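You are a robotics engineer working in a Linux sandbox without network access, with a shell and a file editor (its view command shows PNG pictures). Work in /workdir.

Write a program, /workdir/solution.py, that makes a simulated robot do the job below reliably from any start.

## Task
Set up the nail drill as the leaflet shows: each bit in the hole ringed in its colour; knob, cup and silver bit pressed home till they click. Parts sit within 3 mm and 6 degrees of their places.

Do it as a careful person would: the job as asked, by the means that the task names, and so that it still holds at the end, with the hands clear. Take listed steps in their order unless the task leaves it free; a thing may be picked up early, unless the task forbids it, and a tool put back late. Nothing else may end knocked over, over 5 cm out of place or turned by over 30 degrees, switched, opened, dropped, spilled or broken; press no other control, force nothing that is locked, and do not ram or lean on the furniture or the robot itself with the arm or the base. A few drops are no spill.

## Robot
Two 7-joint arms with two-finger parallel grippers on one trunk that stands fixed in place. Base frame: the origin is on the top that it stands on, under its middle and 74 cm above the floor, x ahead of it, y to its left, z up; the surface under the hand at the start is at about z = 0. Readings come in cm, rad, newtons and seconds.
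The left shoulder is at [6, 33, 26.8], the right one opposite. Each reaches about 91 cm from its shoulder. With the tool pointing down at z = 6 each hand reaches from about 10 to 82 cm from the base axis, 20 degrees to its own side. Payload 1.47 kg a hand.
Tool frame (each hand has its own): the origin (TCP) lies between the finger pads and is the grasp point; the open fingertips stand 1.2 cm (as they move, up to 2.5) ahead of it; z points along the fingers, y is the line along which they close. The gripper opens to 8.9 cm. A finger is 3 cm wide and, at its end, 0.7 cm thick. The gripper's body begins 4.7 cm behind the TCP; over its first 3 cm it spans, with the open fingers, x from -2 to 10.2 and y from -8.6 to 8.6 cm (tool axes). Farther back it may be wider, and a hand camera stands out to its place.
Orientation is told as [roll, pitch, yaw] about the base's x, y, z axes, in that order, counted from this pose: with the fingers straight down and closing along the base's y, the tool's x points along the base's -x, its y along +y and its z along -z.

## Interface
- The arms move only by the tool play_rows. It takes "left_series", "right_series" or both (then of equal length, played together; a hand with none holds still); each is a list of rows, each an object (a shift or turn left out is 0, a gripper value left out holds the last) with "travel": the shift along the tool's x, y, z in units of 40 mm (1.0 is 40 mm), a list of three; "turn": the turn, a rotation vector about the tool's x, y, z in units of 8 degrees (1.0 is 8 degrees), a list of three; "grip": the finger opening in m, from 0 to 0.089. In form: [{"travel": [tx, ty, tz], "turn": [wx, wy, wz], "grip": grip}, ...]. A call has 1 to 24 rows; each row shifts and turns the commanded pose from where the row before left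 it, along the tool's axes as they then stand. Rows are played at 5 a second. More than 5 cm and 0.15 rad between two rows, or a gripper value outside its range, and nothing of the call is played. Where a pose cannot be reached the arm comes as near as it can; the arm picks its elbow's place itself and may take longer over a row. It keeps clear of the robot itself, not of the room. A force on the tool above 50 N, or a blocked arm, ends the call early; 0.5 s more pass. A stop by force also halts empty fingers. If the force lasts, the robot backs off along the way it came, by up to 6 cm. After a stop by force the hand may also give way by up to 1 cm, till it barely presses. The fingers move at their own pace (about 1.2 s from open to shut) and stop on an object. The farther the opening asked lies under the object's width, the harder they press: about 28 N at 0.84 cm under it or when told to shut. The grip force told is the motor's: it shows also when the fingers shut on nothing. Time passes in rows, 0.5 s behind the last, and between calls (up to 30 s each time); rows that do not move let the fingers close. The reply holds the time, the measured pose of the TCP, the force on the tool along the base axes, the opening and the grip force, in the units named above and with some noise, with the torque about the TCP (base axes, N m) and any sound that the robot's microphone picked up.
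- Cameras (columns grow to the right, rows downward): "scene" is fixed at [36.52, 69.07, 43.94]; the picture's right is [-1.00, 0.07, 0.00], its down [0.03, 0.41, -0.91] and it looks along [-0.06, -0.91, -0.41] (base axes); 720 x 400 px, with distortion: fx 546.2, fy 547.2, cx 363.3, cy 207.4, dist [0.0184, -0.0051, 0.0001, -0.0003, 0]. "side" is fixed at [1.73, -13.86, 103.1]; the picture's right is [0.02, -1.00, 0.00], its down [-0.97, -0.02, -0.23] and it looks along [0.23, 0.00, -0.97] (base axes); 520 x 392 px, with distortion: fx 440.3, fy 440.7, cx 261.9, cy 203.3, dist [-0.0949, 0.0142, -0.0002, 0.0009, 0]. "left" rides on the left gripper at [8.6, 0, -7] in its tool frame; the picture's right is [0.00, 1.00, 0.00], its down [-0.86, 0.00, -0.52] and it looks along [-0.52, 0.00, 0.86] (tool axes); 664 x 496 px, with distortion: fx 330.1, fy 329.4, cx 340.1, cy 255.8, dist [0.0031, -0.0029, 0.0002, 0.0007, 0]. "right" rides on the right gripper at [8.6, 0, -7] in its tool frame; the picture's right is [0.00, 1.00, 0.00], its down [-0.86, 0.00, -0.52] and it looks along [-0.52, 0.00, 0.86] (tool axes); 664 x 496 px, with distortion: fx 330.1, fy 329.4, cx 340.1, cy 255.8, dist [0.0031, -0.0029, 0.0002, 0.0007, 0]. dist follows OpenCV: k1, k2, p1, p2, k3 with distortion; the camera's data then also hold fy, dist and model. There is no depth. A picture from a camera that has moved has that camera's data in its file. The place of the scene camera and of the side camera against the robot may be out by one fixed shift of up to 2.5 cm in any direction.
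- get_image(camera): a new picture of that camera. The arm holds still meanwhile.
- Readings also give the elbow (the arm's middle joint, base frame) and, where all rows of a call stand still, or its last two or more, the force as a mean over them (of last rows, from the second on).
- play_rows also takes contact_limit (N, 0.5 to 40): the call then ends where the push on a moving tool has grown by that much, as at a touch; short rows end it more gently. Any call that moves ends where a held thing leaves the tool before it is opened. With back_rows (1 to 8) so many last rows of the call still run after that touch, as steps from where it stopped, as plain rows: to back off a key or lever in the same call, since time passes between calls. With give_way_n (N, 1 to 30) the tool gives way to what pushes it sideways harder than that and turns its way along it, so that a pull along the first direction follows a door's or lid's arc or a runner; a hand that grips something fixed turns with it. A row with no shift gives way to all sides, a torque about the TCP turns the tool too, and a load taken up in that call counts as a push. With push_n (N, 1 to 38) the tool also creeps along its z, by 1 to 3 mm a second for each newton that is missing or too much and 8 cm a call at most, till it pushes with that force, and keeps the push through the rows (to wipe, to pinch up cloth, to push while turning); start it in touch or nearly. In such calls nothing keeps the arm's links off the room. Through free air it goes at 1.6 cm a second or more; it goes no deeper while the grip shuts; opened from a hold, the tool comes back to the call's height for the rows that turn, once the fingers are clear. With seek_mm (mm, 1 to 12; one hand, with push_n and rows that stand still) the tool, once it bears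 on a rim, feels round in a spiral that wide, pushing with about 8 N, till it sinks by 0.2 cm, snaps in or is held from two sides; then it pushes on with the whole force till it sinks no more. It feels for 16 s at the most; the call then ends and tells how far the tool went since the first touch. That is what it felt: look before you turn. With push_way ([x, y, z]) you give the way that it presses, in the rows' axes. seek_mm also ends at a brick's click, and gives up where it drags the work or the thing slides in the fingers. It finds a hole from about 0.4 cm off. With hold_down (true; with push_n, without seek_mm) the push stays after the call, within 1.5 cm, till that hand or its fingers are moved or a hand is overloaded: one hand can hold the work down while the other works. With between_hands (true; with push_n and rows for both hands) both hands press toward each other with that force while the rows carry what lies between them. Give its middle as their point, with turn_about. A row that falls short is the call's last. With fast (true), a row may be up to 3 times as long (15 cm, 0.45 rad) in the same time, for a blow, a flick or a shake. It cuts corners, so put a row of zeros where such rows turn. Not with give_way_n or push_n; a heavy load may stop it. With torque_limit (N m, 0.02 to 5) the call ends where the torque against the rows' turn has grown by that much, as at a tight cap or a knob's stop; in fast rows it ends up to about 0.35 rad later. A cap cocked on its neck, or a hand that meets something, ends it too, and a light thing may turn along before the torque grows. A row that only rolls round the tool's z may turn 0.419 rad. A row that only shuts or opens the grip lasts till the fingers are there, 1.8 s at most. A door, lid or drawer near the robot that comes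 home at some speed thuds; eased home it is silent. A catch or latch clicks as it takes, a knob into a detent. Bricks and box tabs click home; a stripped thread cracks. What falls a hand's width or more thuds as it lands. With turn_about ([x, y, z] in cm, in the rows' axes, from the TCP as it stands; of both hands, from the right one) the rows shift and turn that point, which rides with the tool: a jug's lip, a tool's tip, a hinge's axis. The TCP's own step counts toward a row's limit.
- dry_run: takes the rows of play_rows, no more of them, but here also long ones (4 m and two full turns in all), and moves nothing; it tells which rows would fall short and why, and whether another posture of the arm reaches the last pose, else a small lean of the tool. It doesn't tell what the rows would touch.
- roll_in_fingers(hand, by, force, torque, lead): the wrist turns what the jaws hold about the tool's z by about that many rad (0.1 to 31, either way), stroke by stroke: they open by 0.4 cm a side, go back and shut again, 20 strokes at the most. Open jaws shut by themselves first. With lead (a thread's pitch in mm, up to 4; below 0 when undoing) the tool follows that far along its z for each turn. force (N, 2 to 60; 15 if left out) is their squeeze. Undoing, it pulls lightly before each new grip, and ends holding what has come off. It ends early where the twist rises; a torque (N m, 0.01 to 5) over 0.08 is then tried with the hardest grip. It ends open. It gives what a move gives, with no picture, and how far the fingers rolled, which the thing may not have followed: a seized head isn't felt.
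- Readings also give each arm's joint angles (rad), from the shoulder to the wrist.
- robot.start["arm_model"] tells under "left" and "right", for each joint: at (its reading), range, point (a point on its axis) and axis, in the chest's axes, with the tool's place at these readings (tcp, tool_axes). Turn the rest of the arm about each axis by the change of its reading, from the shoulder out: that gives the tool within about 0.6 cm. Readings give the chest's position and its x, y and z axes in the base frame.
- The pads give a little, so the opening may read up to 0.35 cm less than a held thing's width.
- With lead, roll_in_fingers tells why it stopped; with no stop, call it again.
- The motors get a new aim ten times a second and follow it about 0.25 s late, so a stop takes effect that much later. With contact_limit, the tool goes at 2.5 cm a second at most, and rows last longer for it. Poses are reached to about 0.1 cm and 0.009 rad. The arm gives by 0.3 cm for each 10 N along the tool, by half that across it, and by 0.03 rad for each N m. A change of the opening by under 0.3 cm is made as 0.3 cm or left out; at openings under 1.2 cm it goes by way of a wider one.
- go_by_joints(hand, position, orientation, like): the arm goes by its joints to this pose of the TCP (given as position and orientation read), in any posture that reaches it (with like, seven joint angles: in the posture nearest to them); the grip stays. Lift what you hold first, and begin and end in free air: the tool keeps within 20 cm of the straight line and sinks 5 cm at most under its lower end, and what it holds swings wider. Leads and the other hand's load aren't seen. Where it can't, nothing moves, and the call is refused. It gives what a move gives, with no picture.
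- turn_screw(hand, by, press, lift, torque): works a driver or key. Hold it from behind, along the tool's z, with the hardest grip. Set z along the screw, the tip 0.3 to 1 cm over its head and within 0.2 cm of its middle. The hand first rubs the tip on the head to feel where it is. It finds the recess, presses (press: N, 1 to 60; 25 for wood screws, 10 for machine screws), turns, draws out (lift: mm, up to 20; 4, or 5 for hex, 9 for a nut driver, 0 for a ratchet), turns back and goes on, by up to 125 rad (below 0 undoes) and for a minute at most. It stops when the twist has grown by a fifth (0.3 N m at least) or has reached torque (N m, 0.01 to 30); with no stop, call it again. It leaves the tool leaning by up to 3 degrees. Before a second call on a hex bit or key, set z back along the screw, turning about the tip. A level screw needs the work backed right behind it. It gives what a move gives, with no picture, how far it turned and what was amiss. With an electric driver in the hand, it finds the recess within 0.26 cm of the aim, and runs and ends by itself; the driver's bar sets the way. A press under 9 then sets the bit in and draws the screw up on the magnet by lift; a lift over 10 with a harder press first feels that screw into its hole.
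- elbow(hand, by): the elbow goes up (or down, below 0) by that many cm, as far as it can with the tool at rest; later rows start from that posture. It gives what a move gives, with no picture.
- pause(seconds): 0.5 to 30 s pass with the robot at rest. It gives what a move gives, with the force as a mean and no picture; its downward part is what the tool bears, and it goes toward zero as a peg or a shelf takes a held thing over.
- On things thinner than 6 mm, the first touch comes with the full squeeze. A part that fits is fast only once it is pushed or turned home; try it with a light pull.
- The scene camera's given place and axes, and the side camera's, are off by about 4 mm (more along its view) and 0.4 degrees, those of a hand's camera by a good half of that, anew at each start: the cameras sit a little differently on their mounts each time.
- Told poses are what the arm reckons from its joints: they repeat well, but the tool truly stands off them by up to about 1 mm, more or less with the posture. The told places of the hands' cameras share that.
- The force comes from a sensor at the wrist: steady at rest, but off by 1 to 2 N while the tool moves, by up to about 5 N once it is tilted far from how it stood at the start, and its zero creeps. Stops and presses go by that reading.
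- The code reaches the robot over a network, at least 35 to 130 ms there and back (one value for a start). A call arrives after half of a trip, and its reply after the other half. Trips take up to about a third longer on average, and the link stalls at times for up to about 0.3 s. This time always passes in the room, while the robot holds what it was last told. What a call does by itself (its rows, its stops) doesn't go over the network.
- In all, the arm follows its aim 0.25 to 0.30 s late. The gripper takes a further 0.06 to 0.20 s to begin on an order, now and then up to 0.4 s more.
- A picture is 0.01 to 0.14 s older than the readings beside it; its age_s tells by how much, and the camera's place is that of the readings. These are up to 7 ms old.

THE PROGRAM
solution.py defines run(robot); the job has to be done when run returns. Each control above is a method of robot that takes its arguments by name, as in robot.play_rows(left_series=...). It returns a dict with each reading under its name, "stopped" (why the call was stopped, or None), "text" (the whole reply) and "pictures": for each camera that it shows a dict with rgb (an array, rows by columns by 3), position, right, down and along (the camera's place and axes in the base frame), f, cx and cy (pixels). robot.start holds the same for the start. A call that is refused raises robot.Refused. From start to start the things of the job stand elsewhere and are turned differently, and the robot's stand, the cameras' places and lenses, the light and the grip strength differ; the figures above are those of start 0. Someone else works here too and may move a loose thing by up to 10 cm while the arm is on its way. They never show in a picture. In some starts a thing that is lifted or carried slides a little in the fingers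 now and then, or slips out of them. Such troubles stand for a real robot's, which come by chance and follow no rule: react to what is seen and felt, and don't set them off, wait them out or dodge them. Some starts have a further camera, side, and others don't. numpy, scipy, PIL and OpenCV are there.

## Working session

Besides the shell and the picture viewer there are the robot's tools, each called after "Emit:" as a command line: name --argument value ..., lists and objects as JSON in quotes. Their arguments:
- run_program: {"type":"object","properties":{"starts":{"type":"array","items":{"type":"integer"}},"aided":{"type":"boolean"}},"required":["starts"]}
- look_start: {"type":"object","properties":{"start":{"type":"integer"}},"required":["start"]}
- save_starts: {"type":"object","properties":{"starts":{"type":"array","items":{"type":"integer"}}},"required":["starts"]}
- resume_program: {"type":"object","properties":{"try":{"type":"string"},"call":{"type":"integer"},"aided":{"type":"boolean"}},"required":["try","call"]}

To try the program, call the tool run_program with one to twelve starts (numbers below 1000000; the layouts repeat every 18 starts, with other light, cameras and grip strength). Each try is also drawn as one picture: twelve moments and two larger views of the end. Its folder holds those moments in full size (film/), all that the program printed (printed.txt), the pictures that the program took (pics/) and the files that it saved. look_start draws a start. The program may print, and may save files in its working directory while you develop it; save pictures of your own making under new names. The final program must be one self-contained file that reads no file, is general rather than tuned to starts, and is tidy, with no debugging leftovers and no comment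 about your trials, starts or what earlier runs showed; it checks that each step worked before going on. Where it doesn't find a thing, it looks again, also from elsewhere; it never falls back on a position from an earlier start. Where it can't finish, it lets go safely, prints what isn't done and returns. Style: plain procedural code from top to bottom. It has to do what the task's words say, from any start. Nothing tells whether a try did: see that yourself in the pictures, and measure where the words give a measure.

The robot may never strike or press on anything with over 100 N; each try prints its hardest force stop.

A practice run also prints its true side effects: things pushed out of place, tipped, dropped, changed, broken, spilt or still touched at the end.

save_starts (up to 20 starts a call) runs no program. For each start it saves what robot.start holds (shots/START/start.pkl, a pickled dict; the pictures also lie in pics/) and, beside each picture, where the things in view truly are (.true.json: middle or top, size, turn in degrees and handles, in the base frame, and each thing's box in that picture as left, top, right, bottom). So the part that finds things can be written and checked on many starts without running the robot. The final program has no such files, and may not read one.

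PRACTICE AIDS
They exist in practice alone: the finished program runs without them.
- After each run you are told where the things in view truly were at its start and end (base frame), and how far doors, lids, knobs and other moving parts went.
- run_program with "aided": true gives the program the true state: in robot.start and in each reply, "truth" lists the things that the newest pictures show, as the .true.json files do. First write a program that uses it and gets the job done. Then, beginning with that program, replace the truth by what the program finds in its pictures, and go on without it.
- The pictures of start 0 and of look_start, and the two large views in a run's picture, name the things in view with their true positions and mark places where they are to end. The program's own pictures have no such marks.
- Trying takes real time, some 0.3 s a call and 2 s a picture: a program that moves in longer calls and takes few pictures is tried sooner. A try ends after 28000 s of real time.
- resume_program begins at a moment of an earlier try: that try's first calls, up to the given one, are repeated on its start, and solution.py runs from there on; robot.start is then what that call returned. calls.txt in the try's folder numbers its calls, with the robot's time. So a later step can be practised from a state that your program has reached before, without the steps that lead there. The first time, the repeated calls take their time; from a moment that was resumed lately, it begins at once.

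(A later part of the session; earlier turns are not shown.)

View /workdir/v/a.png

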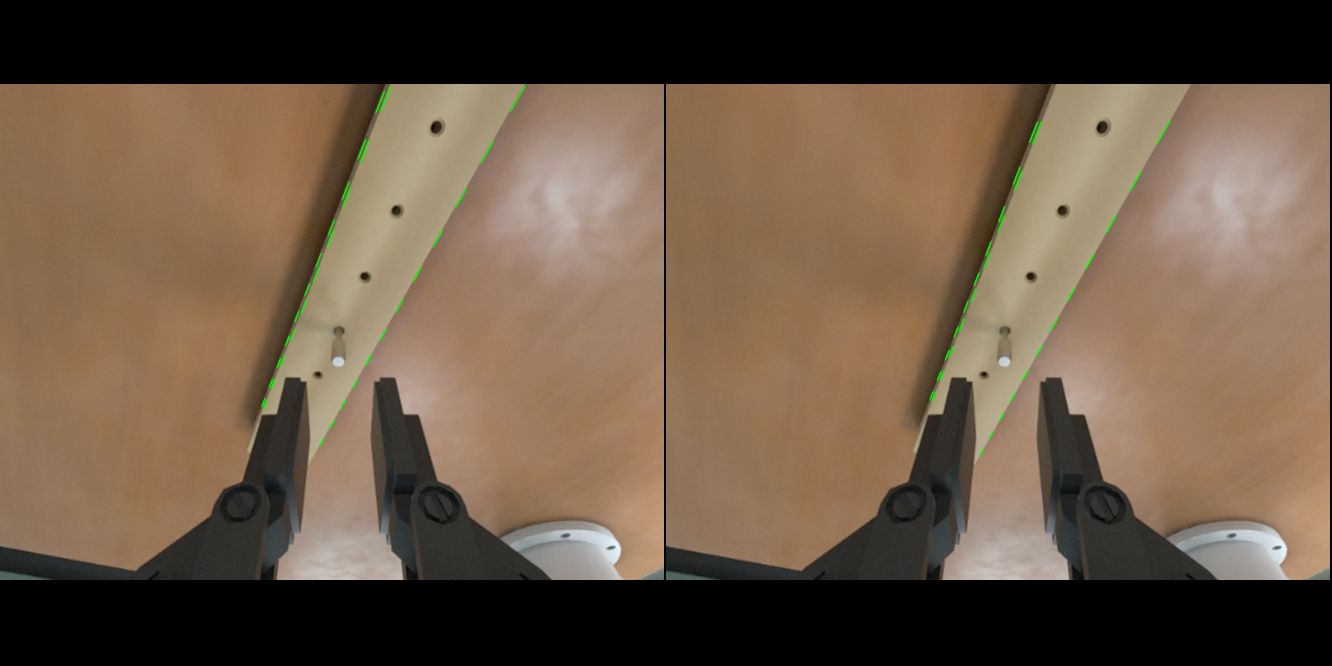

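```bash
cd /workdir && wc -l dev/p[0-9]_*.py dev/log.py && ls runs | tail -5 && cat dev/build.sh dev/res.sh dev/lg.sh
```

```text
   186 dev/p1_kin.py
   168 dev/p2_models.py
   290 dev/p3_plan.py
   103 dev/p4_cam.py
   117 dev/p5_fit.py
   276 dev/p6_find.py
   204 dev/p7_survey.py
   139 dev/p8_work.py
   412 dev/p9_job.py
   112 dev/log.py
  2007 total
013_start0
014_start0
015_start0
016_start0
017_start0
#!/bin/bash
cd /workdir; cat dev/p[0-9]_*.py dev/log.py $1 > solution.py; python -m pyflakes solution.py 2>/dev/null; python -c "import ast;ast.parse(open('solution.py').read())"
#!/bin/bash
# res.sh rundir call
cd /workdir; dev/build.sh; printf "RESUME = '/workdir/runs/$1/c%04d.pkl'\n" $2 >> solution.py; ls runs/$1/c$(printf %04d $2).pkl
#!/bin/bash
# lg.sh run [pattern]  : the essentials of a log
grep -E "${2:-PLACED|TROUBLE|GAVE|inserted|press|Error|line [0-9]|aside|REFUSED|STOP.*(50|block|left the)}" /workdir/runs/$1/log.txt | sed -E 's/^\[ *([0-9]+)[^]]*\] */\1 /' | cut -c1-${3:-170}
```

```bash
cd /workdir && cat dev/p9_job.py
```

```text
# ---------------------------------------------------------------- taking a part

def review(view, wanted):
    """Measures the wanted part anew, and follows any other thing that has been moved."""
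    for name, pose in list(W["at"].items()):
        if name not in W["in"] and name not in (wanted, "leaflet", "rest"):
            skip = (name,) + BENEATH.get(name, ())
            score, weight = judge([view], name, pose, skip)
            if weight[0] > 1 and (score[0] < 0.2 or name == W["in"].get(wanted)):
                moved = search([view], name, near=middle_of(name, pose), radius=11, least=0.45, loyalty=1.3)
                log("review", name, score, weight, pp(pose), "->", None if moved is None else pp(moved))  #DEV
                if moved is not None:
                    found_at(name, moved)
    middle, holder, pose = middle_of(wanted, W["at"][wanted]), W["in"].get(wanted), None
    if holder == "rack":
        along = apply(inv(W["at"]["rack"]), middle)[0]
        pose = search_rack([view], wanted, [min(RACK_SLOTS, key=lambda x: abs(x - along))], 0.14)
    if pose is None:
        holder, pose = None, search([view], wanted, near=middle, radius=2)
    if pose is None:
        W["last seen"][wanted] = middle
        pose = search([view], wanted, near=middle, radius=11)
    log("recheck", wanted, round(max(one[0] for one in W["found"]), 2), pp(W["at"][wanted]), "->", None if pose is None else pp(pose))  #DEV
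    if pose is None:
        forget(wanted, middle)
        raise Trouble(f"the {wanted} is not where it was")
    found_at(wanted, pose, holder)


def forget(name, near):
    W["at"].pop(name, None)
    W["in"].pop(name, None)
    W["last seen"][name], W["views"] = near, []
    W["unseen"][:] = 1


def is_held(hand, name):
    return abs(W["width"][hand] - GRIPS[kind(name)][2] + 0.1) < 0.45


def fetch(name, place):
    """Takes up a part so that it can be brought to its place."""
    width = GRIPS[kind(name)][2]
    for _ in range(4):
        plan = plan_fetch(name, W["at"][name], place)
        if plan["cost"] > 9:
            plan = min(plan, plan_fetch(name, W["at"][name], None), key=lambda one: one["cost"] + 5 * (one is not plan))
        hand = plan["hand"]
        log("plan", name, hand, round(plan["cost"], 1), pp(plan["hold"]))  #DEV
        if not np.isfinite(plan["cost"]):
            raise Trouble(f"there is no way to take the {name}")
        park(other_hand(hand))
        if abs(W["width"][hand] - width - GAPE) > 0.3:
            set_width(hand, width + GAPE)
        travel(hand, plan["q"])
        review(look(hand), name)
        pose = spun_like(name, W["at"][name], plan["path"][1] @ inv(plan["hold"]))
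        path = pick_paths(name, pose[None], plan["hold"][None])[0]
        near = np.linalg.norm(path[0, 1, :3, 3] - plan["path"][1, :3, 3]) < 1.5
        if near and np.linalg.norm(turn_between(path[0, 1], plan["path"][1])) < 0.2 and np.isfinite(
                hand_costs(path, width + GAPE, obstacles((name,)))[0]):
            break
    else:
        raise Trouble(f"the {name} cannot be come at")
    above, tool = path[0]
    touch = is_lying(pose) and width < 2
    move(hand, (between(above, tool, 0.25), 1.5))
    reply = move(hand, (shifted(tool, Z * 0.6), 0.5), (shifted(tool, Z * -0.4 * touch), 0.12 if touch else 0.2), contact_limit=5)
    log("pick landing", W["tool"][hand][:3, 3] - tool[:3, 3])  #DEV
    if W["tool"][hand][2, 3] > tool[2, 3] + 0.4:
        move(hand, (above, 1.5))
        raise Trouble(f"the fingers met something over the {name}: {reply['stopped']}")
    grip = inv(W["tool"][hand]) @ pose
    set_width(hand, 0)
    if not is_held(hand, name):
        set_width(hand, width + GAPE)
        move(hand, (above, 1.5))
        raise Trouble(f"the fingers did not close on the {name}")
    W["held"][hand] = name, between(inv(plan["hold"]), grip, 0.5)
    del W["at"][name]
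    W["in"].pop(name, None)
    rise = above[:3, 3] - tool[:3, 3]
    steady(move(hand, (shifted(W["tool"][hand], 0.35 * rise), 0.5), (shifted(W["tool"][hand], rise), 1.5)), name)


def steady(reply, name):
    if reply["stopped"]:
        raise Trouble(f"stopped with the {name}: {reply['stopped']}")


def rise_clear(hand, height):
    """Straight up, slowly at first."""
    tool = W["tool"][hand]
    move(hand, (shifted(tool, Z * 1.5), 0.5), (shifted(tool, Z * height), 1.5))


def lay_aside(hand, name, place):
    """Leaves the held part on the table, where it can be taken in a better way."""
    plan = plan_aside(hand, name, place)
    if not np.isfinite(plan["cost"]):
        raise Trouble(f"there is no room to lay the {name} down")
    log("aside", name, round(plan["cost"], 1), pp(plan["path"][1]))  #DEV
    park(other_hand(hand))
    travel(hand, plan["q"])
    set_down(hand, plan["path"][1])


def set_down(hand, tool):
    """Lowers the held part until it touches, and leaves it there."""
    move(hand, (shifted(tool, Z * 0.7), 0.4), (shifted(tool, Z * -0.5), 0.12), contact_limit=4)
    name, grip = W["held"].pop(hand)
    found_at(name, W["tool"][hand] @ grip)
    W["last seen"][name] = W["at"][name][:3, 3]
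    set_width(hand, GRIPS[kind(name)][2] + LET_GO)
    rise_clear(hand, 5)


# ---------------------------------------------------------------- measuring a part against its seat

def watch(hand, name, place):
    """Brings the other hand's camera to where it sees the part and its seat from a second side."""
    low, high = (tool_for(hand, place, height) for height in (0, place["depth"] + 0.7))
    pose, mouth = high @ W["held"][hand][1], apply(home(place), Z * place["depth"])
    own = (high @ W["mount"][hand])[:3, 3] - mouth
    distance = 18 + 1.1 * model(name)["reach"]
    slabs, eyes, costs = hand_slabs(high, W["width"][hand]) + occluders(), [], []
    points = np.vstack([pose[:3, 3], mouth + 0.2 * Z, apply(pose, model(name)["skin"])])
    for bearing in np.arange(20) * np.pi / 10:
        for rise, farther in ((0.35, 0), (0.55, 0), (0.8, 0), (0.45, 8), (0.7, 8)):
            eyes.append(mouth + (distance + farther) * (rot(Z * bearing) @ rot(-Y * rise) @ X))
            unseen = blocked(points, eyes[-1], slabs).any(1)
            across = abs(np.sin(bearing - np.arctan2(own[1], own[0])))
            costs.append(6 * unseen[2:].mean() + 4 * unseen[:2].sum() + 5 * (1 - across) ** 1.5 + farther / 5)
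    tools = np.concatenate([viewpoints(other_hand(hand), eye, mouth + 1.5 * Z, 8) for eye in eyes])
    sink = low[:3, 3] - W["tool"][hand][:3, 3]
    wrist = arm_balls(hand, link_poses(hand, W["q"][hand]))[0, 17:]
    reserved = hand_slabs(low, W["width"][hand]) + [post(ball + sink - 4 * Z, ball, 4.5) for ball in wrist]
    crossed = np.maximum(0, SIDE[hand] * (apply(tools, [-25 * Z])[:, 0, 1] - mouth[1]))
    if not stand_at(other_hand(hand), tools, np.repeat(costs, 8) + crossed / 8, reserved):
        print(f"the {name} is watched by one camera only")
    log("watch cost", round(costs[np.linalg.norm(np.array(eyes) - (W["tool"][other_hand(hand)] @ W["mount"][other_hand(hand)])[:3, 3], axis=1).argmin()], 1), "of", round(min(costs), 1))  #DEV


def tool_for(hand, place, height, aim=(0, 0)):
    """The tool pose that holds the part square over its seat, at a height."""
    name, grip = W["held"][hand]
    return spun_like(name, home(place), W["tool"][hand] @ grip) @ frame((*aim, height)) @ inv(grip)


def height_over(hand, place):
    return (inv(home(place)) @ W["tool"][hand] @ W["held"][hand][1])[2, 3]


def track(views, name, pose, axes, slack, stray, others, tries):
    """Fits a thing from its expected pose and from others round it; gives the best and how well that is borne out.

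    Slack tells how far it is likely to be off along and about the axes, and stray how far after a mishap.
    """
    found = []
    for count in range(tries):
        off = W["dice"].normal(0, stray) * (count > 1)
        start = axes @ frame(off[:3], off[3:]) @ inv(axes) @ pose
        fitted, borne, total = fit(views, name, start, np.divide(stray if count else slack, 3), axes,
                                   others=others, spans=(10, 6, 3, 2))
        colour, seen = np.array([agreement(view, name, fitted[None], 0 * open_pixels(view), others) for view in views])[..., 0].T
        score = borne * (colour @ seen / (seen.sum() + 0.01)) ** 0.5 * min(1, total / 60)
        change = inv(axes) @ fitted @ inv(pose) @ axes
        surprise = np.sum((np.r_[change[:3, 3], turn_between(np.eye(4), change)] / np.add(slack, 0.003)) ** 2)
        found.append((score * (0.8 + 0.2 * np.exp(-surprise / 8)) * (0.95 if count else 1), score, fitted, count, borne, total))
        if count == 0 and found[0][0] > 0.72:
            break
    best = max(found, key=lambda one: one[0])
    log("    track", name, np.round([best[1], best[4], best[5]], 2), "try", best[3], "first", round(found[0][1], 2), "moved", (inv(axes) @ best[2] @ inv(pose) @ axes)[:3, 3], np.degrees(turn_between(pose, best[2]) @ axes[:3, :3]))  #DEV
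    return best[2], best[1]


def look_at_seat(hand, name, place, pose):
    """Pictures of both hands' cameras, brought into accord by how each shows the part's holder."""
    holder, views = place["holder"], [{**look(one), "shadow": 0.8} for one in (hand, other_hand(hand))]
    others = occluders((holder, name)) + (slabs_of(name, pose) if name != "hood" else [])
    axes = W["at"][holder] @ frame(model(holder)["middle"])
    slack = np.array((0.2, 0.2, 0.15, 0, 0, 0.02 * (holder != "cup")) if holder != "handpiece" else (0.2, 0.2, 0.2, 0.03, 0.03, 0))
    seen, score = track(views, holder, W["at"][holder], axes, slack, 3 * slack, others, 5)
    if score < 0.25:
        seen = search(views, "base", 2, W["at"]["base"][:3, 3], 11)
        if seen is not None:
            found_at("base", seen)
        raise Trouble(f"the {holder} is not where it was")
    mouth = seen @ place["foot"] @ frame(Z * place["depth"])
    own, other = (align([(view, holder, seen)], (0.06, 0.06, 0.06, 0.002, 0.002, 0.002), mouth, others, (4, 3, 2))[0]
                  for view in views)
    shift = (own @ mouth - mouth)[:3, 3]
    place_at(holder, shifted(seen, shift))
    views[1]["camera"] = shifted(inv(other) @ views[1]["camera"], shift)
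    log("    view shifts", shift, (other @ mouth - mouth)[:3, 3])  #DEV
    return views


def measure_grip(hand, place):
    """Finds how the part sits in the fingers; tells how far its foot is off the seat's axis."""
    name, grip = W["held"][hand]
    if not is_held(hand, name):
        raise Trouble(f"the {name} left the fingers")
    pose, angular = W["tool"][hand] @ grip, name in ("block", "hood")
    views = look_at_seat(hand, name, place, pose)
    axes, slack = pose @ frame(Z * GRIPS[kind(name)][0]), (0.1, 0.06, 0.1, 0.02, 0.035, 0.015 * angular)
    for stray, tries in (((0.3, 0.15, 0.4, 0.06, 0.1, 0.03 * angular), 12), ((0.7, 0.15, 0.8, 0.15, 0.45, 0.03 * angular), 40)):
        seen, score = track(views, name, pose, axes, slack, stray, occluders(), tries)
        if score > 0.35:
            pose = seen
            break
    keep(views, [(name, seen), (place["holder"], W["at"][place["holder"]])])  #DEV
    W["held"][hand] = name, inv(W["tool"][hand]) @ pose
    log("  part vs seat", round(score, 2), pp(inv(home(place)) @ pose))  #DEV
    return np.linalg.norm(apply(inv(home(place)) @ pose, [0 * Z, Z])[:, :2], axis=1).max()


def measure_seated(hand, name, place):
    """Finds a part that has been let go at its seat; tells how high it stands over it."""
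    angular = name in ("block", "hood")
    slack, stray = (0.1, 0.1, 0.15, 0.03, 0.03, 0.01 * angular), (0.15, 0.15, 0.5, 0.06, 0.06, 0.02 * angular)
    views = look_at_seat(hand, name, place, W["at"][name])
    axes = W["at"][name] @ frame(Z * place["depth"])
    seen, score = track(views, name, W["at"][name], axes, slack, stray, occluders((name,)), 10)
    keep(views, [(name, seen), (place["holder"], W["at"][place["holder"]])])  #DEV
    log("PLACED", name, round(score, 2), pp(inv(home(place)) @ seen))  #DEV
    offset = inv(home(place)) @ seen
    if score < 0.3 or np.linalg.norm(apply(offset, Z * place["depth"])[:2]) > 0.5:
        forget(name, seen[:3, 3])
        raise Trouble(f"the {name} is not seen in its place")
    W["at"][name] = seen if name == "handpiece" else frame(seen[:3, 3], Z * yaw_of(seen))
    return offset[2, 3] + angular * max(0, 7.5 * abs(offset[2, 0]) - 0.1)


# ---------------------------------------------------------------- putting a part in its place

def bring_over(hand, name, place):
    """Carries a part over its seat, with the other hand watching."""
    for _ in range(3):
        cost, _, q = plan_placing(hand, name, inv(W["held"][hand][1])[None], place)
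        if cost[0] > 9:
            break
        park(other_hand(hand))
        travel(hand, q[0])
        watch(hand, name, place)
        measure_grip(hand, place)
        path = np.array([[tool_for(hand, place, place["depth"] + 4.5), tool_for(hand, place, lowest(hand, place))]])
        if np.isfinite(hand_costs(path, W["width"][hand] + LET_GO, obstacles((name,)))[0]):
            return steady(move(hand, (tool_for(hand, place, place["depth"] + 4), 0.8)), name)
    lay_aside(hand, name, place)
    raise Trouble(f"the {name} has to be taken anew")


def lowest(hand, place):
    """How near to its seat the held part can be brought."""
    name, grip = W["held"][hand]
    return short_by(name, inv(grip)[None], place)[0]


def downward(hand, place):
    return (W["tool"][hand][:3, :3].T @ -home(place)[:3, 2]).tolist()


def insert(hand, name, place):
    """Lowers a part into or onto its seat by feel, aiming anew where it lands on the rim."""
    depth, slim = place["depth"], name.endswith("bit")
    for aim in np.array([(0, 0), (0, 0), (1, 0), (-1, 0), (0, 0.8), (0, -0.8), (0, 0)]) * (0.15 if slim else 0.06):
        for _ in range(3):
            move(hand, (tool_for(hand, place, depth + 0.8), 0.5), contact_limit=6)
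            if measure_grip(hand, place) < 0.2:
                break
        end = lowest(hand, place) if lowest(hand, place) > 0.2 else -0.25
        legs = [(depth + 0.35, 0.25), (max(depth - 0.5, end), 0.12)]
        legs += [(height, step) for height, step in ((end + 0.55, 0.3), (end, 0.12)) if height < depth - 0.5]
        move(hand, *[(tool_for(hand, place, height, aim), step) for height, step in legs], contact_limit=7)
        log("  inserted to", round(height_over(hand, place), 2), "short", round(lowest(hand, place), 2), "of", depth, pp(inv(home(place)) @ W["tool"][hand] @ W["held"][hand][1]))  #DEV
        if height_over(hand, place) > depth - 0.3 and is_held(hand, name) and not slim:
            reply = play(hand, [{}] * 4, push_n=8, seek_mm=3, push_way=downward(hand, place))
            log("  sought to", round(height_over(hand, place), 2), pp(inv(home(place)) @ W["tool"][hand] @ W["held"][hand][1]), said(reply))  #DEV
        if height_over(hand, place) < depth - 0.3 and measure_grip(hand, place) < 0.4 and height_over(hand, place) < depth - 0.2:
            return
        move(hand, (shifted(W["tool"][hand], Z * max(0.3, depth + 0.6 - height_over(hand, place))), 0.4))
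    raise Trouble(f"the {name} does not go in")


def deliver(hand, name, place):
    """Brings the held part home, lets go and checks it; one that stands proud is taken hold of again and pushed."""
    bring_over(hand, name, place)
    clicks = W["clicks"]
    insert(hand, name, place)
    for force in (10, 18, 28):
        for push in (25, 37) if place["click"] else (force,):
            if W["clicks"] == clicks if place["click"] else height_over(hand, place) > lowest(hand, place) + 0.2:
                reply = play(hand, [{}] * 8, push_n=push, push_way=downward(hand, place))
                log("  pressed", push, "to", round(height_over(hand, place), 2), said(reply)[1:])  #DEV
        short, grip = lowest(hand, place), W["held"].pop(hand)[1]
        found_at(name, spun_like(name, home(place), W["tool"][hand] @ grip), place["holder"])
        set_width(hand, GRIPS[kind(name)][2] + LET_GO)
        rise_clear(hand, 6.5 if name in ("hood", "handpiece") else 5)
        proud = measure_seated(hand, name, place)
        if proud < 0.3 and W["clicks"] > clicks if place["click"] else proud < 0.2:
            return
        if force < 28:
            tool = shifted(W["at"][name] @ inv(grip), Z * max(0, short - proud))
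            move(hand, (shifted(tool, Z * 3.5), 1.5))
            move(hand, (tool, 0.3), contact_limit=5)
            set_width(hand, 0)
            W["held"][hand] = name, inv(W["tool"][hand]) @ W["at"].pop(name)
    W["faults"].append(f"the {name} is not pressed home")


def recover():
    """Lifts a held part clear after a mishap, and notes if it has left the fingers."""
    for hand, (name, _) in list(W["held"].items()):
        set_width(hand, 0)
        if not is_held(hand, name):
            forget(name, W["tool"][hand][:3, 3])
            del W["held"][hand]
            set_width(hand, GRIPS[kind(name)][2] + GAPE)
        if free_room(hand, W["q"][hand], obstacles((name,)))[0] < 2.5:
            rise_clear(hand, 6)


def set_in(name, place):
    """Gets one part into its place, in several attempts if need be."""
    for _ in range(6):
        try:
            if not W["held"]:
                hunt([name], W["last seen"].get(name, W["at"]["base"][:3, 3]), 15)
                if name not in W["at"]:
                    return W["faults"].append(f"the {name} is not found")
                fetch(name, place)
            return deliver(next(iter(W["held"])), name, place)
        except Trouble as trouble:
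            log("TROUBLE", trouble)  #DEV
            print(trouble)
            recover()
    raise Trouble(f"the {name} could not be set in")


def read_rings():
    """The hole of each bit, by the colours of the rings on the block."""
    block, colours = W["at"]["block"], ["green", "yellow", "pink", "blue", "white", "red"]
    circle = 0.55 * np.array([rot(Z * angle) @ X for angle in np.arange(12) * np.pi / 6])
    rings = apply(block, (np.c_[HOLES, [BLOCK_TOP] * 6][:, None] + circle).reshape(-1, 3))
    for turn in (0, 0.4):
        if look_closely(rings.mean(0), [rot(Z * (turn + i * np.pi / 4)) @ X for i in range(8)], 22):
            view = W["views"][-1]
            pixels = project(view, apply(fit([view], "block", block, ON_TOP)[0] @ inv(block), rings))
            tints = np.median(sample(shades(view), pixels).reshape(6, -1, 3), axis=1)[:, 1:]
            unlike = np.linalg.norm(tints[:, None] - [COLOURS[colour][1:3] for colour in colours], axis=2)
            holes, chosen = linear_sum_assignment(unlike ** 2)
            log("rings", [colours[i] for i in chosen], unlike[holes, chosen], tints.ravel())  #DEV
            if unlike[holes, chosen].max() < 0.6:
                return {colours[i] + " bit": seat("block", HOLES[hole], BLOCK_TOP, 1.5) for hole, i in zip(holes, chosen)}
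    raise Trouble("the rings on the block cannot be read")


def let_go_safely():
    """Puts down whatever is still held."""
    for hand, (name, grip) in list(W["held"].items()):
        try:
            lay_aside(hand, name, None)
        except Trouble:
            set_down(hand, shifted(W["tool"][hand], -Z * apply(W["tool"][hand] @ grip, model(name)["skin"])[:, 2].min()))


SEATS = {"block": seat("base", RECESS, BASE_TOP, 0.6),
         "orange sleeve 1": seat("block", PEGS[0], BLOCK_TOP + 1.4, 1.4, hole=False),
         "purple sleeve 1": seat("block", PEGS[2], BLOCK_TOP + 1.4, 1.4, hole=False),
         "orange sleeve 2": seat("block", PEGS[1], BLOCK_TOP + 1.4, 1.4, hole=False),
         "purple sleeve 2": seat("block", PEGS[3], BLOCK_TOP + 1.4, 1.4, hole=False),
         "hood": seat("block", (0, 0), BLOCK_TOP, 1.4, hole=False),
         "knob": seat("base", SHAFT, BASE_TOP + 1, 0.95, hole=False, click=True),
         "brush": seat("base", BRUSH_HOLE, BASE_TOP, 1.8),
         "cup": seat("base", WELL, BASE_TOP, 0.8, click=True),
         "handpiece": seat("cup", (0, 0), 4.4, 4),
         "silver bit": seat("handpiece", (0, 0), 12, 1.5, click=True)}
BITS = ["red bit", "blue bit", "green bit", "yellow bit", "pink bit", "white bit"]


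def run(robot):
    steps, seats = ["block"] + BITS + list(SEATS)[1:], dict(SEATS)
    if not resumed(robot):  #DEV
        begin(robot)
    else:  #DEV
        steps = W.get("steps") or [name for name in steps if name not in W["done"]]  #DEV
        seats.update(W.get("seats") or {c + " bit": seat("block", HOLES[i], BLOCK_TOP, 1.5) for i, c in enumerate("green yellow pink blue white red".split())}, **SEATS)  #DEV
    try:
        if not RESUME:  #DEV
            survey()
        while steps:
            W["steps"], W["seats"] = steps, seats  #DEV
            checkpoint()  #DEV
            if steps[0] not in seats:
                seats.update(read_rings())
            if seats[steps[0]]["holder"] not in W["at"]:
                raise Trouble(f"the {steps[0]} has nothing to go into")
            set_in(steps[0], seats[steps[0]])
            steps.pop(0)
        for hand in HANDS:
            park(hand)
    except Trouble as trouble:
        W["faults"].append(str(trouble))
        let_go_safely()
    except Exception:  #DEV
        log(_tb.format_exc())  #DEV
    faults = W["faults"] + [f"the {name} is not set in" for name in steps]
    print("Not done: " + "; ".join(faults) if faults else "The nail drill is set up.")
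    log("END", faults[:3], len(faults))  #DEV
```

```bash
cd /workdir && cat dev/p2_models.py dev/log.py
```

```text
# ---------------------------------------------------------------- the things

# A thing is made of pieces. A piece is a profile of (radius, height, colour of the band that ends there),
# swept round a rectangular core; it stands as it does in the finished set-up, with its foot at the origin.

def piece(profile, core=(0, 0), at=(0, 0, 0), turn=(0, 0, 0), solid=True):
    return dict(profile=profile, core=np.array(core, float), place=frame(at, turn), solid=solid)


def box(length, width, height, rounding, colour, top=None, **where):
    core = (length / 2 - rounding, width / 2 - rounding)
    profile = [(-min(core), 0, ""), (rounding, 0, colour), (rounding, height, colour), (-min(core), height, top or colour)]
    return piece(profile, core, **where)


def mark(at, bands, core=(0, 0)):
    """Flat bands on a top: the radius at which each begins and its colour."""
    ends = [radius for radius, _ in bands[1:]] + [-min(core)]
    profile = [(bands[0][0] + 0.1, 0, ""), (bands[0][0], 0, "")]
    return piece(profile + [(end, 0, colour) for end, (_, colour) in zip(ends, bands)], core, at, solid=False)


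def turned(colour, *outline):
    """A solid of revolution from radii and heights."""
    return piece([(0, outline[0][1], "")] + [(r, z, colour) for r, z in outline] + [(0, outline[-1][1], colour)])


def bit(colour, *head):
    return [turned("steel", (0.09, 0), (0.15, 0.08), (0.15, head[0][1])), turned(colour, *head)]


BASE_TOP, BLOCK_TOP = 5.0, 2.0
RECESS, SHAFT, WELL, BRUSH_HOLE = (-3.8, 2.0), (8.55, -3.9), (8.55, 2.4), (-10.0, -4.0)
HOLES = [(x, y) for y in (1.5, -1.5) for x in (-5.8, -2.9, 0.0)]
PEGS = [(x, y) for y in (1.5, -1.5) for x in (2.9, 5.8)]
RACK_SLOTS, RACK_TOP, RACK_DEPTH = [-11.2 + 3.2 * i for i in range(8)], 2.0, 1.4
LEAN = np.radians(32)

SHAPES = {
    "finger": [box(2.92, 3.6, 0.2, 0.27, "dark", at=(0, -1.9, 0)), box(3.15, 3.8, 0.49, 0.33, "dark", at=(0, -1.9, 0.2)),
               box(1.55, 4.5, 0.69, 0.55, "dark", at=(0, -3.04, 0.69))],
    "base": [box(25, 13, BASE_TOP, 0.65, "shade", "white"),
             mark((-0.8, -3.9, BASE_TOP), [(0.01, "dark")], (5.48, 1.48)),
             mark((*RECESS, BASE_TOP), [(0.1, "shade")], (7.48, 2.48)),
             mark((*WELL, BASE_TOP), [(1.85, "shade")]), mark((*BRUSH_HOLE, BASE_TOP), [(0.65, "dark")]),
             piece([(0.3, 0, ""), (0.3, 1.0, ""), (0, 1.0, "")], at=(*SHAFT, BASE_TOP))],
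    "leaflet": [box(42, 31, 0.4, 0.05, "print", at=(0, 8.3, 13.1), turn=X * (np.pi / 2 - LEAN)),
                box(42, 10, 7, 0.05, "", at=(0, 9.5, 0)), box(42, 5, 16, 0.05, "", at=(0, 13.5, 0)),
                box(42, 19, 1, 0.05, "", at=(0, 10, 0))],
    "rack": [box(26, 4.4, RACK_TOP, 0.3, "wood")],
    "rest": [box(8, 4, 0.6, 0.1, "grey")]
            + [box(1.1, 3.2, 1.35, 0.05, "", at=(x, 0, 0)) for x in (-3.2, 3.2)],
    "block": [box(15, 5, BLOCK_TOP, 0.3, "slate")]
             + [mark((x, y, BLOCK_TOP), [(0.755, "ring"), (0.333, "hole")]) for x, y in HOLES]
             + [piece([(0.51, 0, ""), (0.51, 1.08, "slate"), (0.36, 1.4, "slate"), (0, 1.4, "grey")], at=(x, y, BLOCK_TOP))
                for x, y in PEGS],
    "hood": [box(15.7, 5.7, 5.5, 0.1, "clear")],
    "green bit": bit("green", (0.4, 2.63), (0.5, 2.8), (0.5, 3.7), (0.42, 4.15), (0.27, 4.5), (0.08, 4.7)),
    "yellow bit": bit("yellow", (0.45, 2.6), (0.5, 2.72), (0.5, 4.28), (0.43, 4.4)),
    "pink bit": bit("pink", (0.41, 2.63), (0.45, 2.8), (0.45, 3.35), (0.22, 4.22), (0.1, 4.3)),
    "white bit": bit("shade", (0.28, 2.63), (0.36, 2.85), (0.4, 3.42), (0.31, 3.9), (0.07, 4.4)),
    "blue bit": bit("blue", *[(0.55 * np.sin(a), 3.15 - 0.55 * np.cos(a)) for a in np.linspace(0.28, 3.0, 10)]),
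    "red bit": bit("red", (0.55, 2.6), (0.6, 2.72), (0.6, 3.6), (0.55, 3.7)),
    "silver bit": bit("steel", (0.3, 2.63), (0.35, 2.75), (0.35, 4.0), (0.28, 4.1)),
    "brush": [turned("magenta", (0.53, 0), (0.6, 0.17), (0.6, 4.58), (0.5, 4.72)), turned("brass", (0.48, 4.72), (0.57, 6.2))],
    "purple sleeve": [turned("purple", (0.54, 0), (0.6, 0.26), (0.65, 0.34), (0.65, 1.78), (0.55, 1.9))],
    "orange sleeve": [turned("orange", (0.54, 0), (0.6, 0.26), (0.65, 0.34), (0.65, 1.78), (0.55, 1.9))],
    "knob": [piece([(0, 0, ""), (1.38, 0, "knurl"), (1.38, 1.3, "knurl"), (1.35, 1.5, "rose"), (1.2, 1.65, "rose"),
                    (0, 1.7, "rose")])],
    "cup": [piece([(0, 0, ""), (1.72, 0, "dark"), (1.8, 0.08, "rim"), (1.8, 0.36, "rim"), (1.8, 4.27, "dark"),
                   (1.65, 4.4, "dark"), (1.25, 4.4, "dark"), (0, 4.4, "hole")])],
    "handpiece": [turned("rose", (1.1, 0), (1.2, 0.12), (1.2, 7.8)),
                  piece([(1.2, 7.8, ""), (1.13, 9.0, "dark"), (0.92, 10.35, "dark"), (0.9, 10.4, "")]),
                  piece([(0.86, 10.4, ""), (0.72, 11.88, "steel"), (0.66, 12, "steel"), (0.29, 12, "steel"),
                         (0.175, 11.88, "funnel"), (0, 11.88, "hole")])],
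}

# The colour by which each thing is looked for.
KEYS = {"base": "white", "leaflet": "print", "rack": "wood", "rest": "grey", "block": "slate", "hood": "clear",
        "white bit": "shade", "silver bit": "steel", "brush": "magenta", "knob": "rose", "cup": "dark", "handpiece": "rose"}
KEYS.update({name: name.split()[0] for name in SHAPES if name not in KEYS})
# The ways in which each thing can rest: its tilt in degrees, and its height over the top; first as it is laid out.
RESTS = {name: [(0, 0)] for name in SHAPES}
RESTS.update({name: [(84, 0)] for name in SHAPES if name.endswith("bit")})
RESTS.update({"red bit": [(90, 0), (81, 0)], "blue bit": [(82.5, 0)], "brush": [(90, 0)], "cup": [(90, 0), (0, 0)],
              "handpiece": [(90, 0.6), (90, 0)], "purple sleeve": [(0, 0), (90, 0)], "orange sleeve": [(0, 0), (90, 0)]})
BENEATH = {"handpiece": ("rest",)}
# How far a thing on a level top may be off its first estimate: three shifts and three turns.
ON_TOP = (1, 1, 0.02, 0, 0, 0.3)
IN_HOLE = (0.2, 0.2, 0.03, 0.06, 0.06, 0)
RACKED = ["green bit", "yellow bit", "pink bit", "brush", "red bit", "blue bit", "white bit", "silver bit"]


def outline(core, radius, step):
    """Points round a rounded rectangle: their share of the core and their outward direction."""
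    share, outward = [], []
    corners = np.array([(1, 1), (-1, 1), (-1, -1), (1, -1), (1, 1)])
    arc = 8 if radius > 0.45 else 4 if radius > 0.12 else 1
    for k in range(4):
        angles = np.pi / 2 * (k + np.arange(arc + 1) / arc)
        straight = int(np.ceil(2 * core[k % 2] / step))
        share += [corners[k]] * arc + list(np.linspace(corners[k], corners[k + 1], straight, endpoint=False))
        outward += [(np.cos(a), np.sin(a)) for a in list(angles[:-1]) + [angles[-1]] * straight]
    return np.array(share, float), np.array(outward)


def mesh(part):
    """The faces of a piece and those of its edges that can show in a picture."""
    core, profile = part["core"], part["profile"]
    radius = max(r for r, _, _ in profile)
    step = np.clip((core.max() + radius) / 7, 0.22, 2.0)
    rings, colours = [profile[0][:2]], []
    for (r0, z0, _), (r1, z1, colour) in zip(profile, profile[1:]):
        count = int(np.hypot(r1 - r0, z1 - z0) / step + 0.999)
        rings += list(np.linspace((r0, z0), (r1, z1), count + 1)[1:])
        colours += [colour] * count
    r, z = np.array(rings).T[..., None, None]
    share, outward = outline(core, radius, step)
    flat = share * np.maximum(core + np.minimum(r, 0), 0) + outward * np.maximum(r, 0)
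    corner = apply(part["place"], np.concatenate([flat, z + 0 * flat[..., :1]], -1))
    after = np.roll(corner, -1, 1)
    centre = (corner[1:] + corner[:-1] + after[1:] + after[:-1]) / 4
    area = np.linalg.norm(np.cross(after[1:] - corner[:-1], corner[1:] - after[:-1]), axis=-1) / 2
    side = unit(outward + np.roll(outward, -1, 0)) * np.diff(z, axis=0)
    normal = unit(np.concatenate([side, -np.diff(r, axis=0) + 0 * side[..., :1]], -1)) @ part["place"][:3, :3].T
    colour = np.broadcast_to(np.array(colours)[:, None], area.shape)
    face = np.arange(area.size).reshape(area.shape)
    start = np.vstack([corner[1:-1].reshape(-1, 3), after[:-1].reshape(-1, 3)])
    end = np.vstack([after[1:-1].reshape(-1, 3), after[1:].reshape(-1, 3)])
    one, two = np.r_[face[:-1].ravel(), face.ravel()], np.r_[face[1:].ravel(), np.roll(face, -1, 1).ravel()]
    centre, normal, colour = centre.reshape(-1, 3), normal.reshape(-1, 3), colour.ravel()
    bend = np.sum(normal[one] * normal[two], 1)
    drawn = (colour[one] != "") | (colour[two] != "")
    sharp = (colour[one] != colour[two]) | (bend < 0.6)
    keep = drawn & (sharp | (bend < 0.9999)) & (np.linalg.norm(end - start, axis=1) > 0.01)
    return dict(centre=centre, normal=normal, colour=colour, area=area.ravel(), edge=(start + end)[keep] / 2,
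                along=(end - start)[keep], one=normal[one[keep]], two=normal[two[keep]], sharp=sharp[keep],
                outer=np.full(keep.sum(), part["solid"]))


def kind(name):
    return name.rstrip(" 12")


def model(name):
    """The pieces of a thing joined, with the boxes that hold them and a few points on its skin."""
    models = W.setdefault("models", {})
    if kind(name) not in models:
        parts = SHAPES[kind(name)]
        meshes = [mesh(part) for part in parts]
        joined = {key: np.concatenate([one[key] for one in meshes]) for key in meshes[0]}
        joined["bulk"], owners = [], []
        for part in parts:
            radii, heights = np.array([band[:2] for band in part["profile"]]).T
            owners.append(len(joined["bulk"]) if part["solid"] else 0)
            if part["solid"]:
                size = (*(2 * (part["core"] + radii.max())), np.ptp(heights))
                joined["bulk"].append((part["place"] @ frame(Z * heights.min()), size, radii.max()))
        joined["slabs"] = [slab(*bulk) for bulk in joined["bulk"]]
        joined["edge owner"] = np.repeat(owners, [len(one["edge"]) for one in meshes])
        joined["face owner"] = np.repeat(owners, [len(one["centre"]) for one in meshes])
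        joined["skin"] = joined["edge"][np.linspace(0, len(joined["edge"]) - 1, 80).astype(int)]
        joined["middle"] = (joined["centre"].min(0) + joined["centre"].max(0)) / 2
        joined["reach"] = np.linalg.norm(joined["edge"] - joined["middle"], axis=1).max()
        models[kind(name)] = joined
    return models[kind(name)]


# ================================================================ development only
import pickle as _pickle, time as _time, traceback as _tb
_LOG = open("log.txt", "a", buffering=1)
_T0 = _time.time()
_N = [0]
np.set_printoptions(precision=2, suppress=True, linewidth=200)


def log(*a):
    print(f"[{_N[0]:4d} {W.get('clock', 0):6.1f} {_time.time() - _T0:5.0f} cpu{_time.process_time():4.0f}]", *a, file=_LOG)


def pp(p):
    return f"{p[:3, 3].round(2)} z{p[:3, 2].round(3)} yaw{np.degrees(yaw_of(p)):.1f}"


class _Spy:
    def __init__(self, robot):
        self.r, self.start, self.Refused = robot, robot.start, robot.Refused

    def __getattr__(self, name):
        def call(**k):
            _N[0] += 1
            try:
                r = getattr(self.r, name)(**k)
            except self.Refused as e:
                _N[0] -= 1
                log("   REFUSED", name, str(e)[:200], np.round(k.get("like", 0), 2))
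                raise
            W["clock"] = r.get("clock", W.get("clock", 0))
            if "truth" in r:
                W["truth"] = r["truth"]
            if name in ("play_rows", "go_by_joints"):
                h = k.get("hand") or ("left" if "left_series" in k else "right")
                o = {a: b for a, b in k.items() if a not in ("hand", "left_series", "right_series", "position", "orientation", "like")}
                n = len(k.get(h + "_series", []))
                extra = [l for l in r["text"].split("\n") if any(w in l.lower() for w in ("sound", "click", "thud", "short", "left the", "slid", "heard", "seek", "touch"))]
                dq = f" dq{np.abs(np.subtract(k['like'], r[h + '_joint angles'])).max():.2f} q{np.round(r[h + '_joint angles'], 1)}" if "like" in k else ""
                log("   ", name[:4], h[0], n, o or "", r[h + "_position"], "F", r[h + "_contact_force"], "w", r[h + "_width"], "g", r[h + "_gripper_force"], dq,
                    "STOP " + str(r["stopped"])[:90] if r["stopped"] else "", [e[:200] for e in extra] or "")
            elif name == "dry_run":
                log("    dry", r["text"][:200])
            return r
        return call


_look = look


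def look(hand):
    v = _look(hand)
    v["id"] = _N[0]
    d = {k: x for k, x in v.items() if k in ("hand", "rgb", "tool", "camera", "focal", "centre", "dist", "width", "q", "id", "other hand")}
    d["at"], d["held"], d["mount"], d["truth"] = dict(W["at"]), dict(W["held"]), dict(W["mount"]), W.get("truth")
    d["rgb"] = cv2.imencode(".png", d["rgb"])[1]
    _pickle.dump(d, open(f"v{_N[0]:04d}.pkl", "wb"))
    log("    look", hand, pp(v["tool"]))
    return v


_begin = begin


def begin(robot):
    _begin(_Spy(robot))


def keep(views, items):
    """Saves crops with the fitted outlines."""
    ims = []
    for v in views:
        n, p = items[0]
        u = project(v, apply(p, model(n)["skin"]))
        c, h = (u.min(0) + u.max(0)) / 2, max(60, np.ptp(u, axis=0).max() * 0.75)
        s = 200 / h
        M = np.array([[s, 0, 200 - s * c[0]], [0, s, 200 - s * c[1]]])
        im = cv2.warpAffine((255 * (v["rgb"][:, :, ::-1] / 255.) ** 0.7).astype(np.uint8), M, (400, 400), flags=cv2.INTER_CUBIC)
        for k, (n, p) in enumerate(items):
            loc, st = contours(v, n, p, occluders((n,)))
            for e in project(v, apply(p, loc)) @ M[:, :2].T + M[:, 2]:
                cv2.circle(im, (int(e[0] * 16), int(e[1] * 16)), 12, (0, 255, 0) if k == 0 else (0, 200, 255), -1, cv2.LINE_AA, 4)
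        ims.append(im)
    im = np.hstack(ims)
    cv2.putText(im, f"{_N[0]} {items[0][0]}", (4, 14), 0, 0.5, (0, 0, 255), 1)
    cv2.imwrite(f"k{_N[0]:04d}.jpg", im)


RESUME = None


def checkpoint():
    d = {k: v for k, v in W.items() if k not in ("robot", "views", "models", "found")}
    _pickle.dump(d, open(f"c{_N[0]:04d}.pkl", "wb"))
    log("checkpoint")


def resumed(robot):
    if RESUME:
        W.update(_pickle.load(open(RESUME, "rb")), robot=_Spy(robot), views=[])
        _N[0] = int(RESUME[-8:-4])
        W.setdefault("refused", {h: [] for h in HANDS})
        W.setdefault("clicks", 0), W.setdefault("faults", [])
        if W["in"].get("cup"):
            W["at"]["cup"] = frame(W["at"]["cup"][:3, 3] + (0.1, 0, 0.1))
        note(robot.start)
    return RESUME


def said(reply):
    return [l[:400] for l in reply["text"].split("\n") if l and not l.startswith(("left_", "right_", "chest", "clock"))]
```

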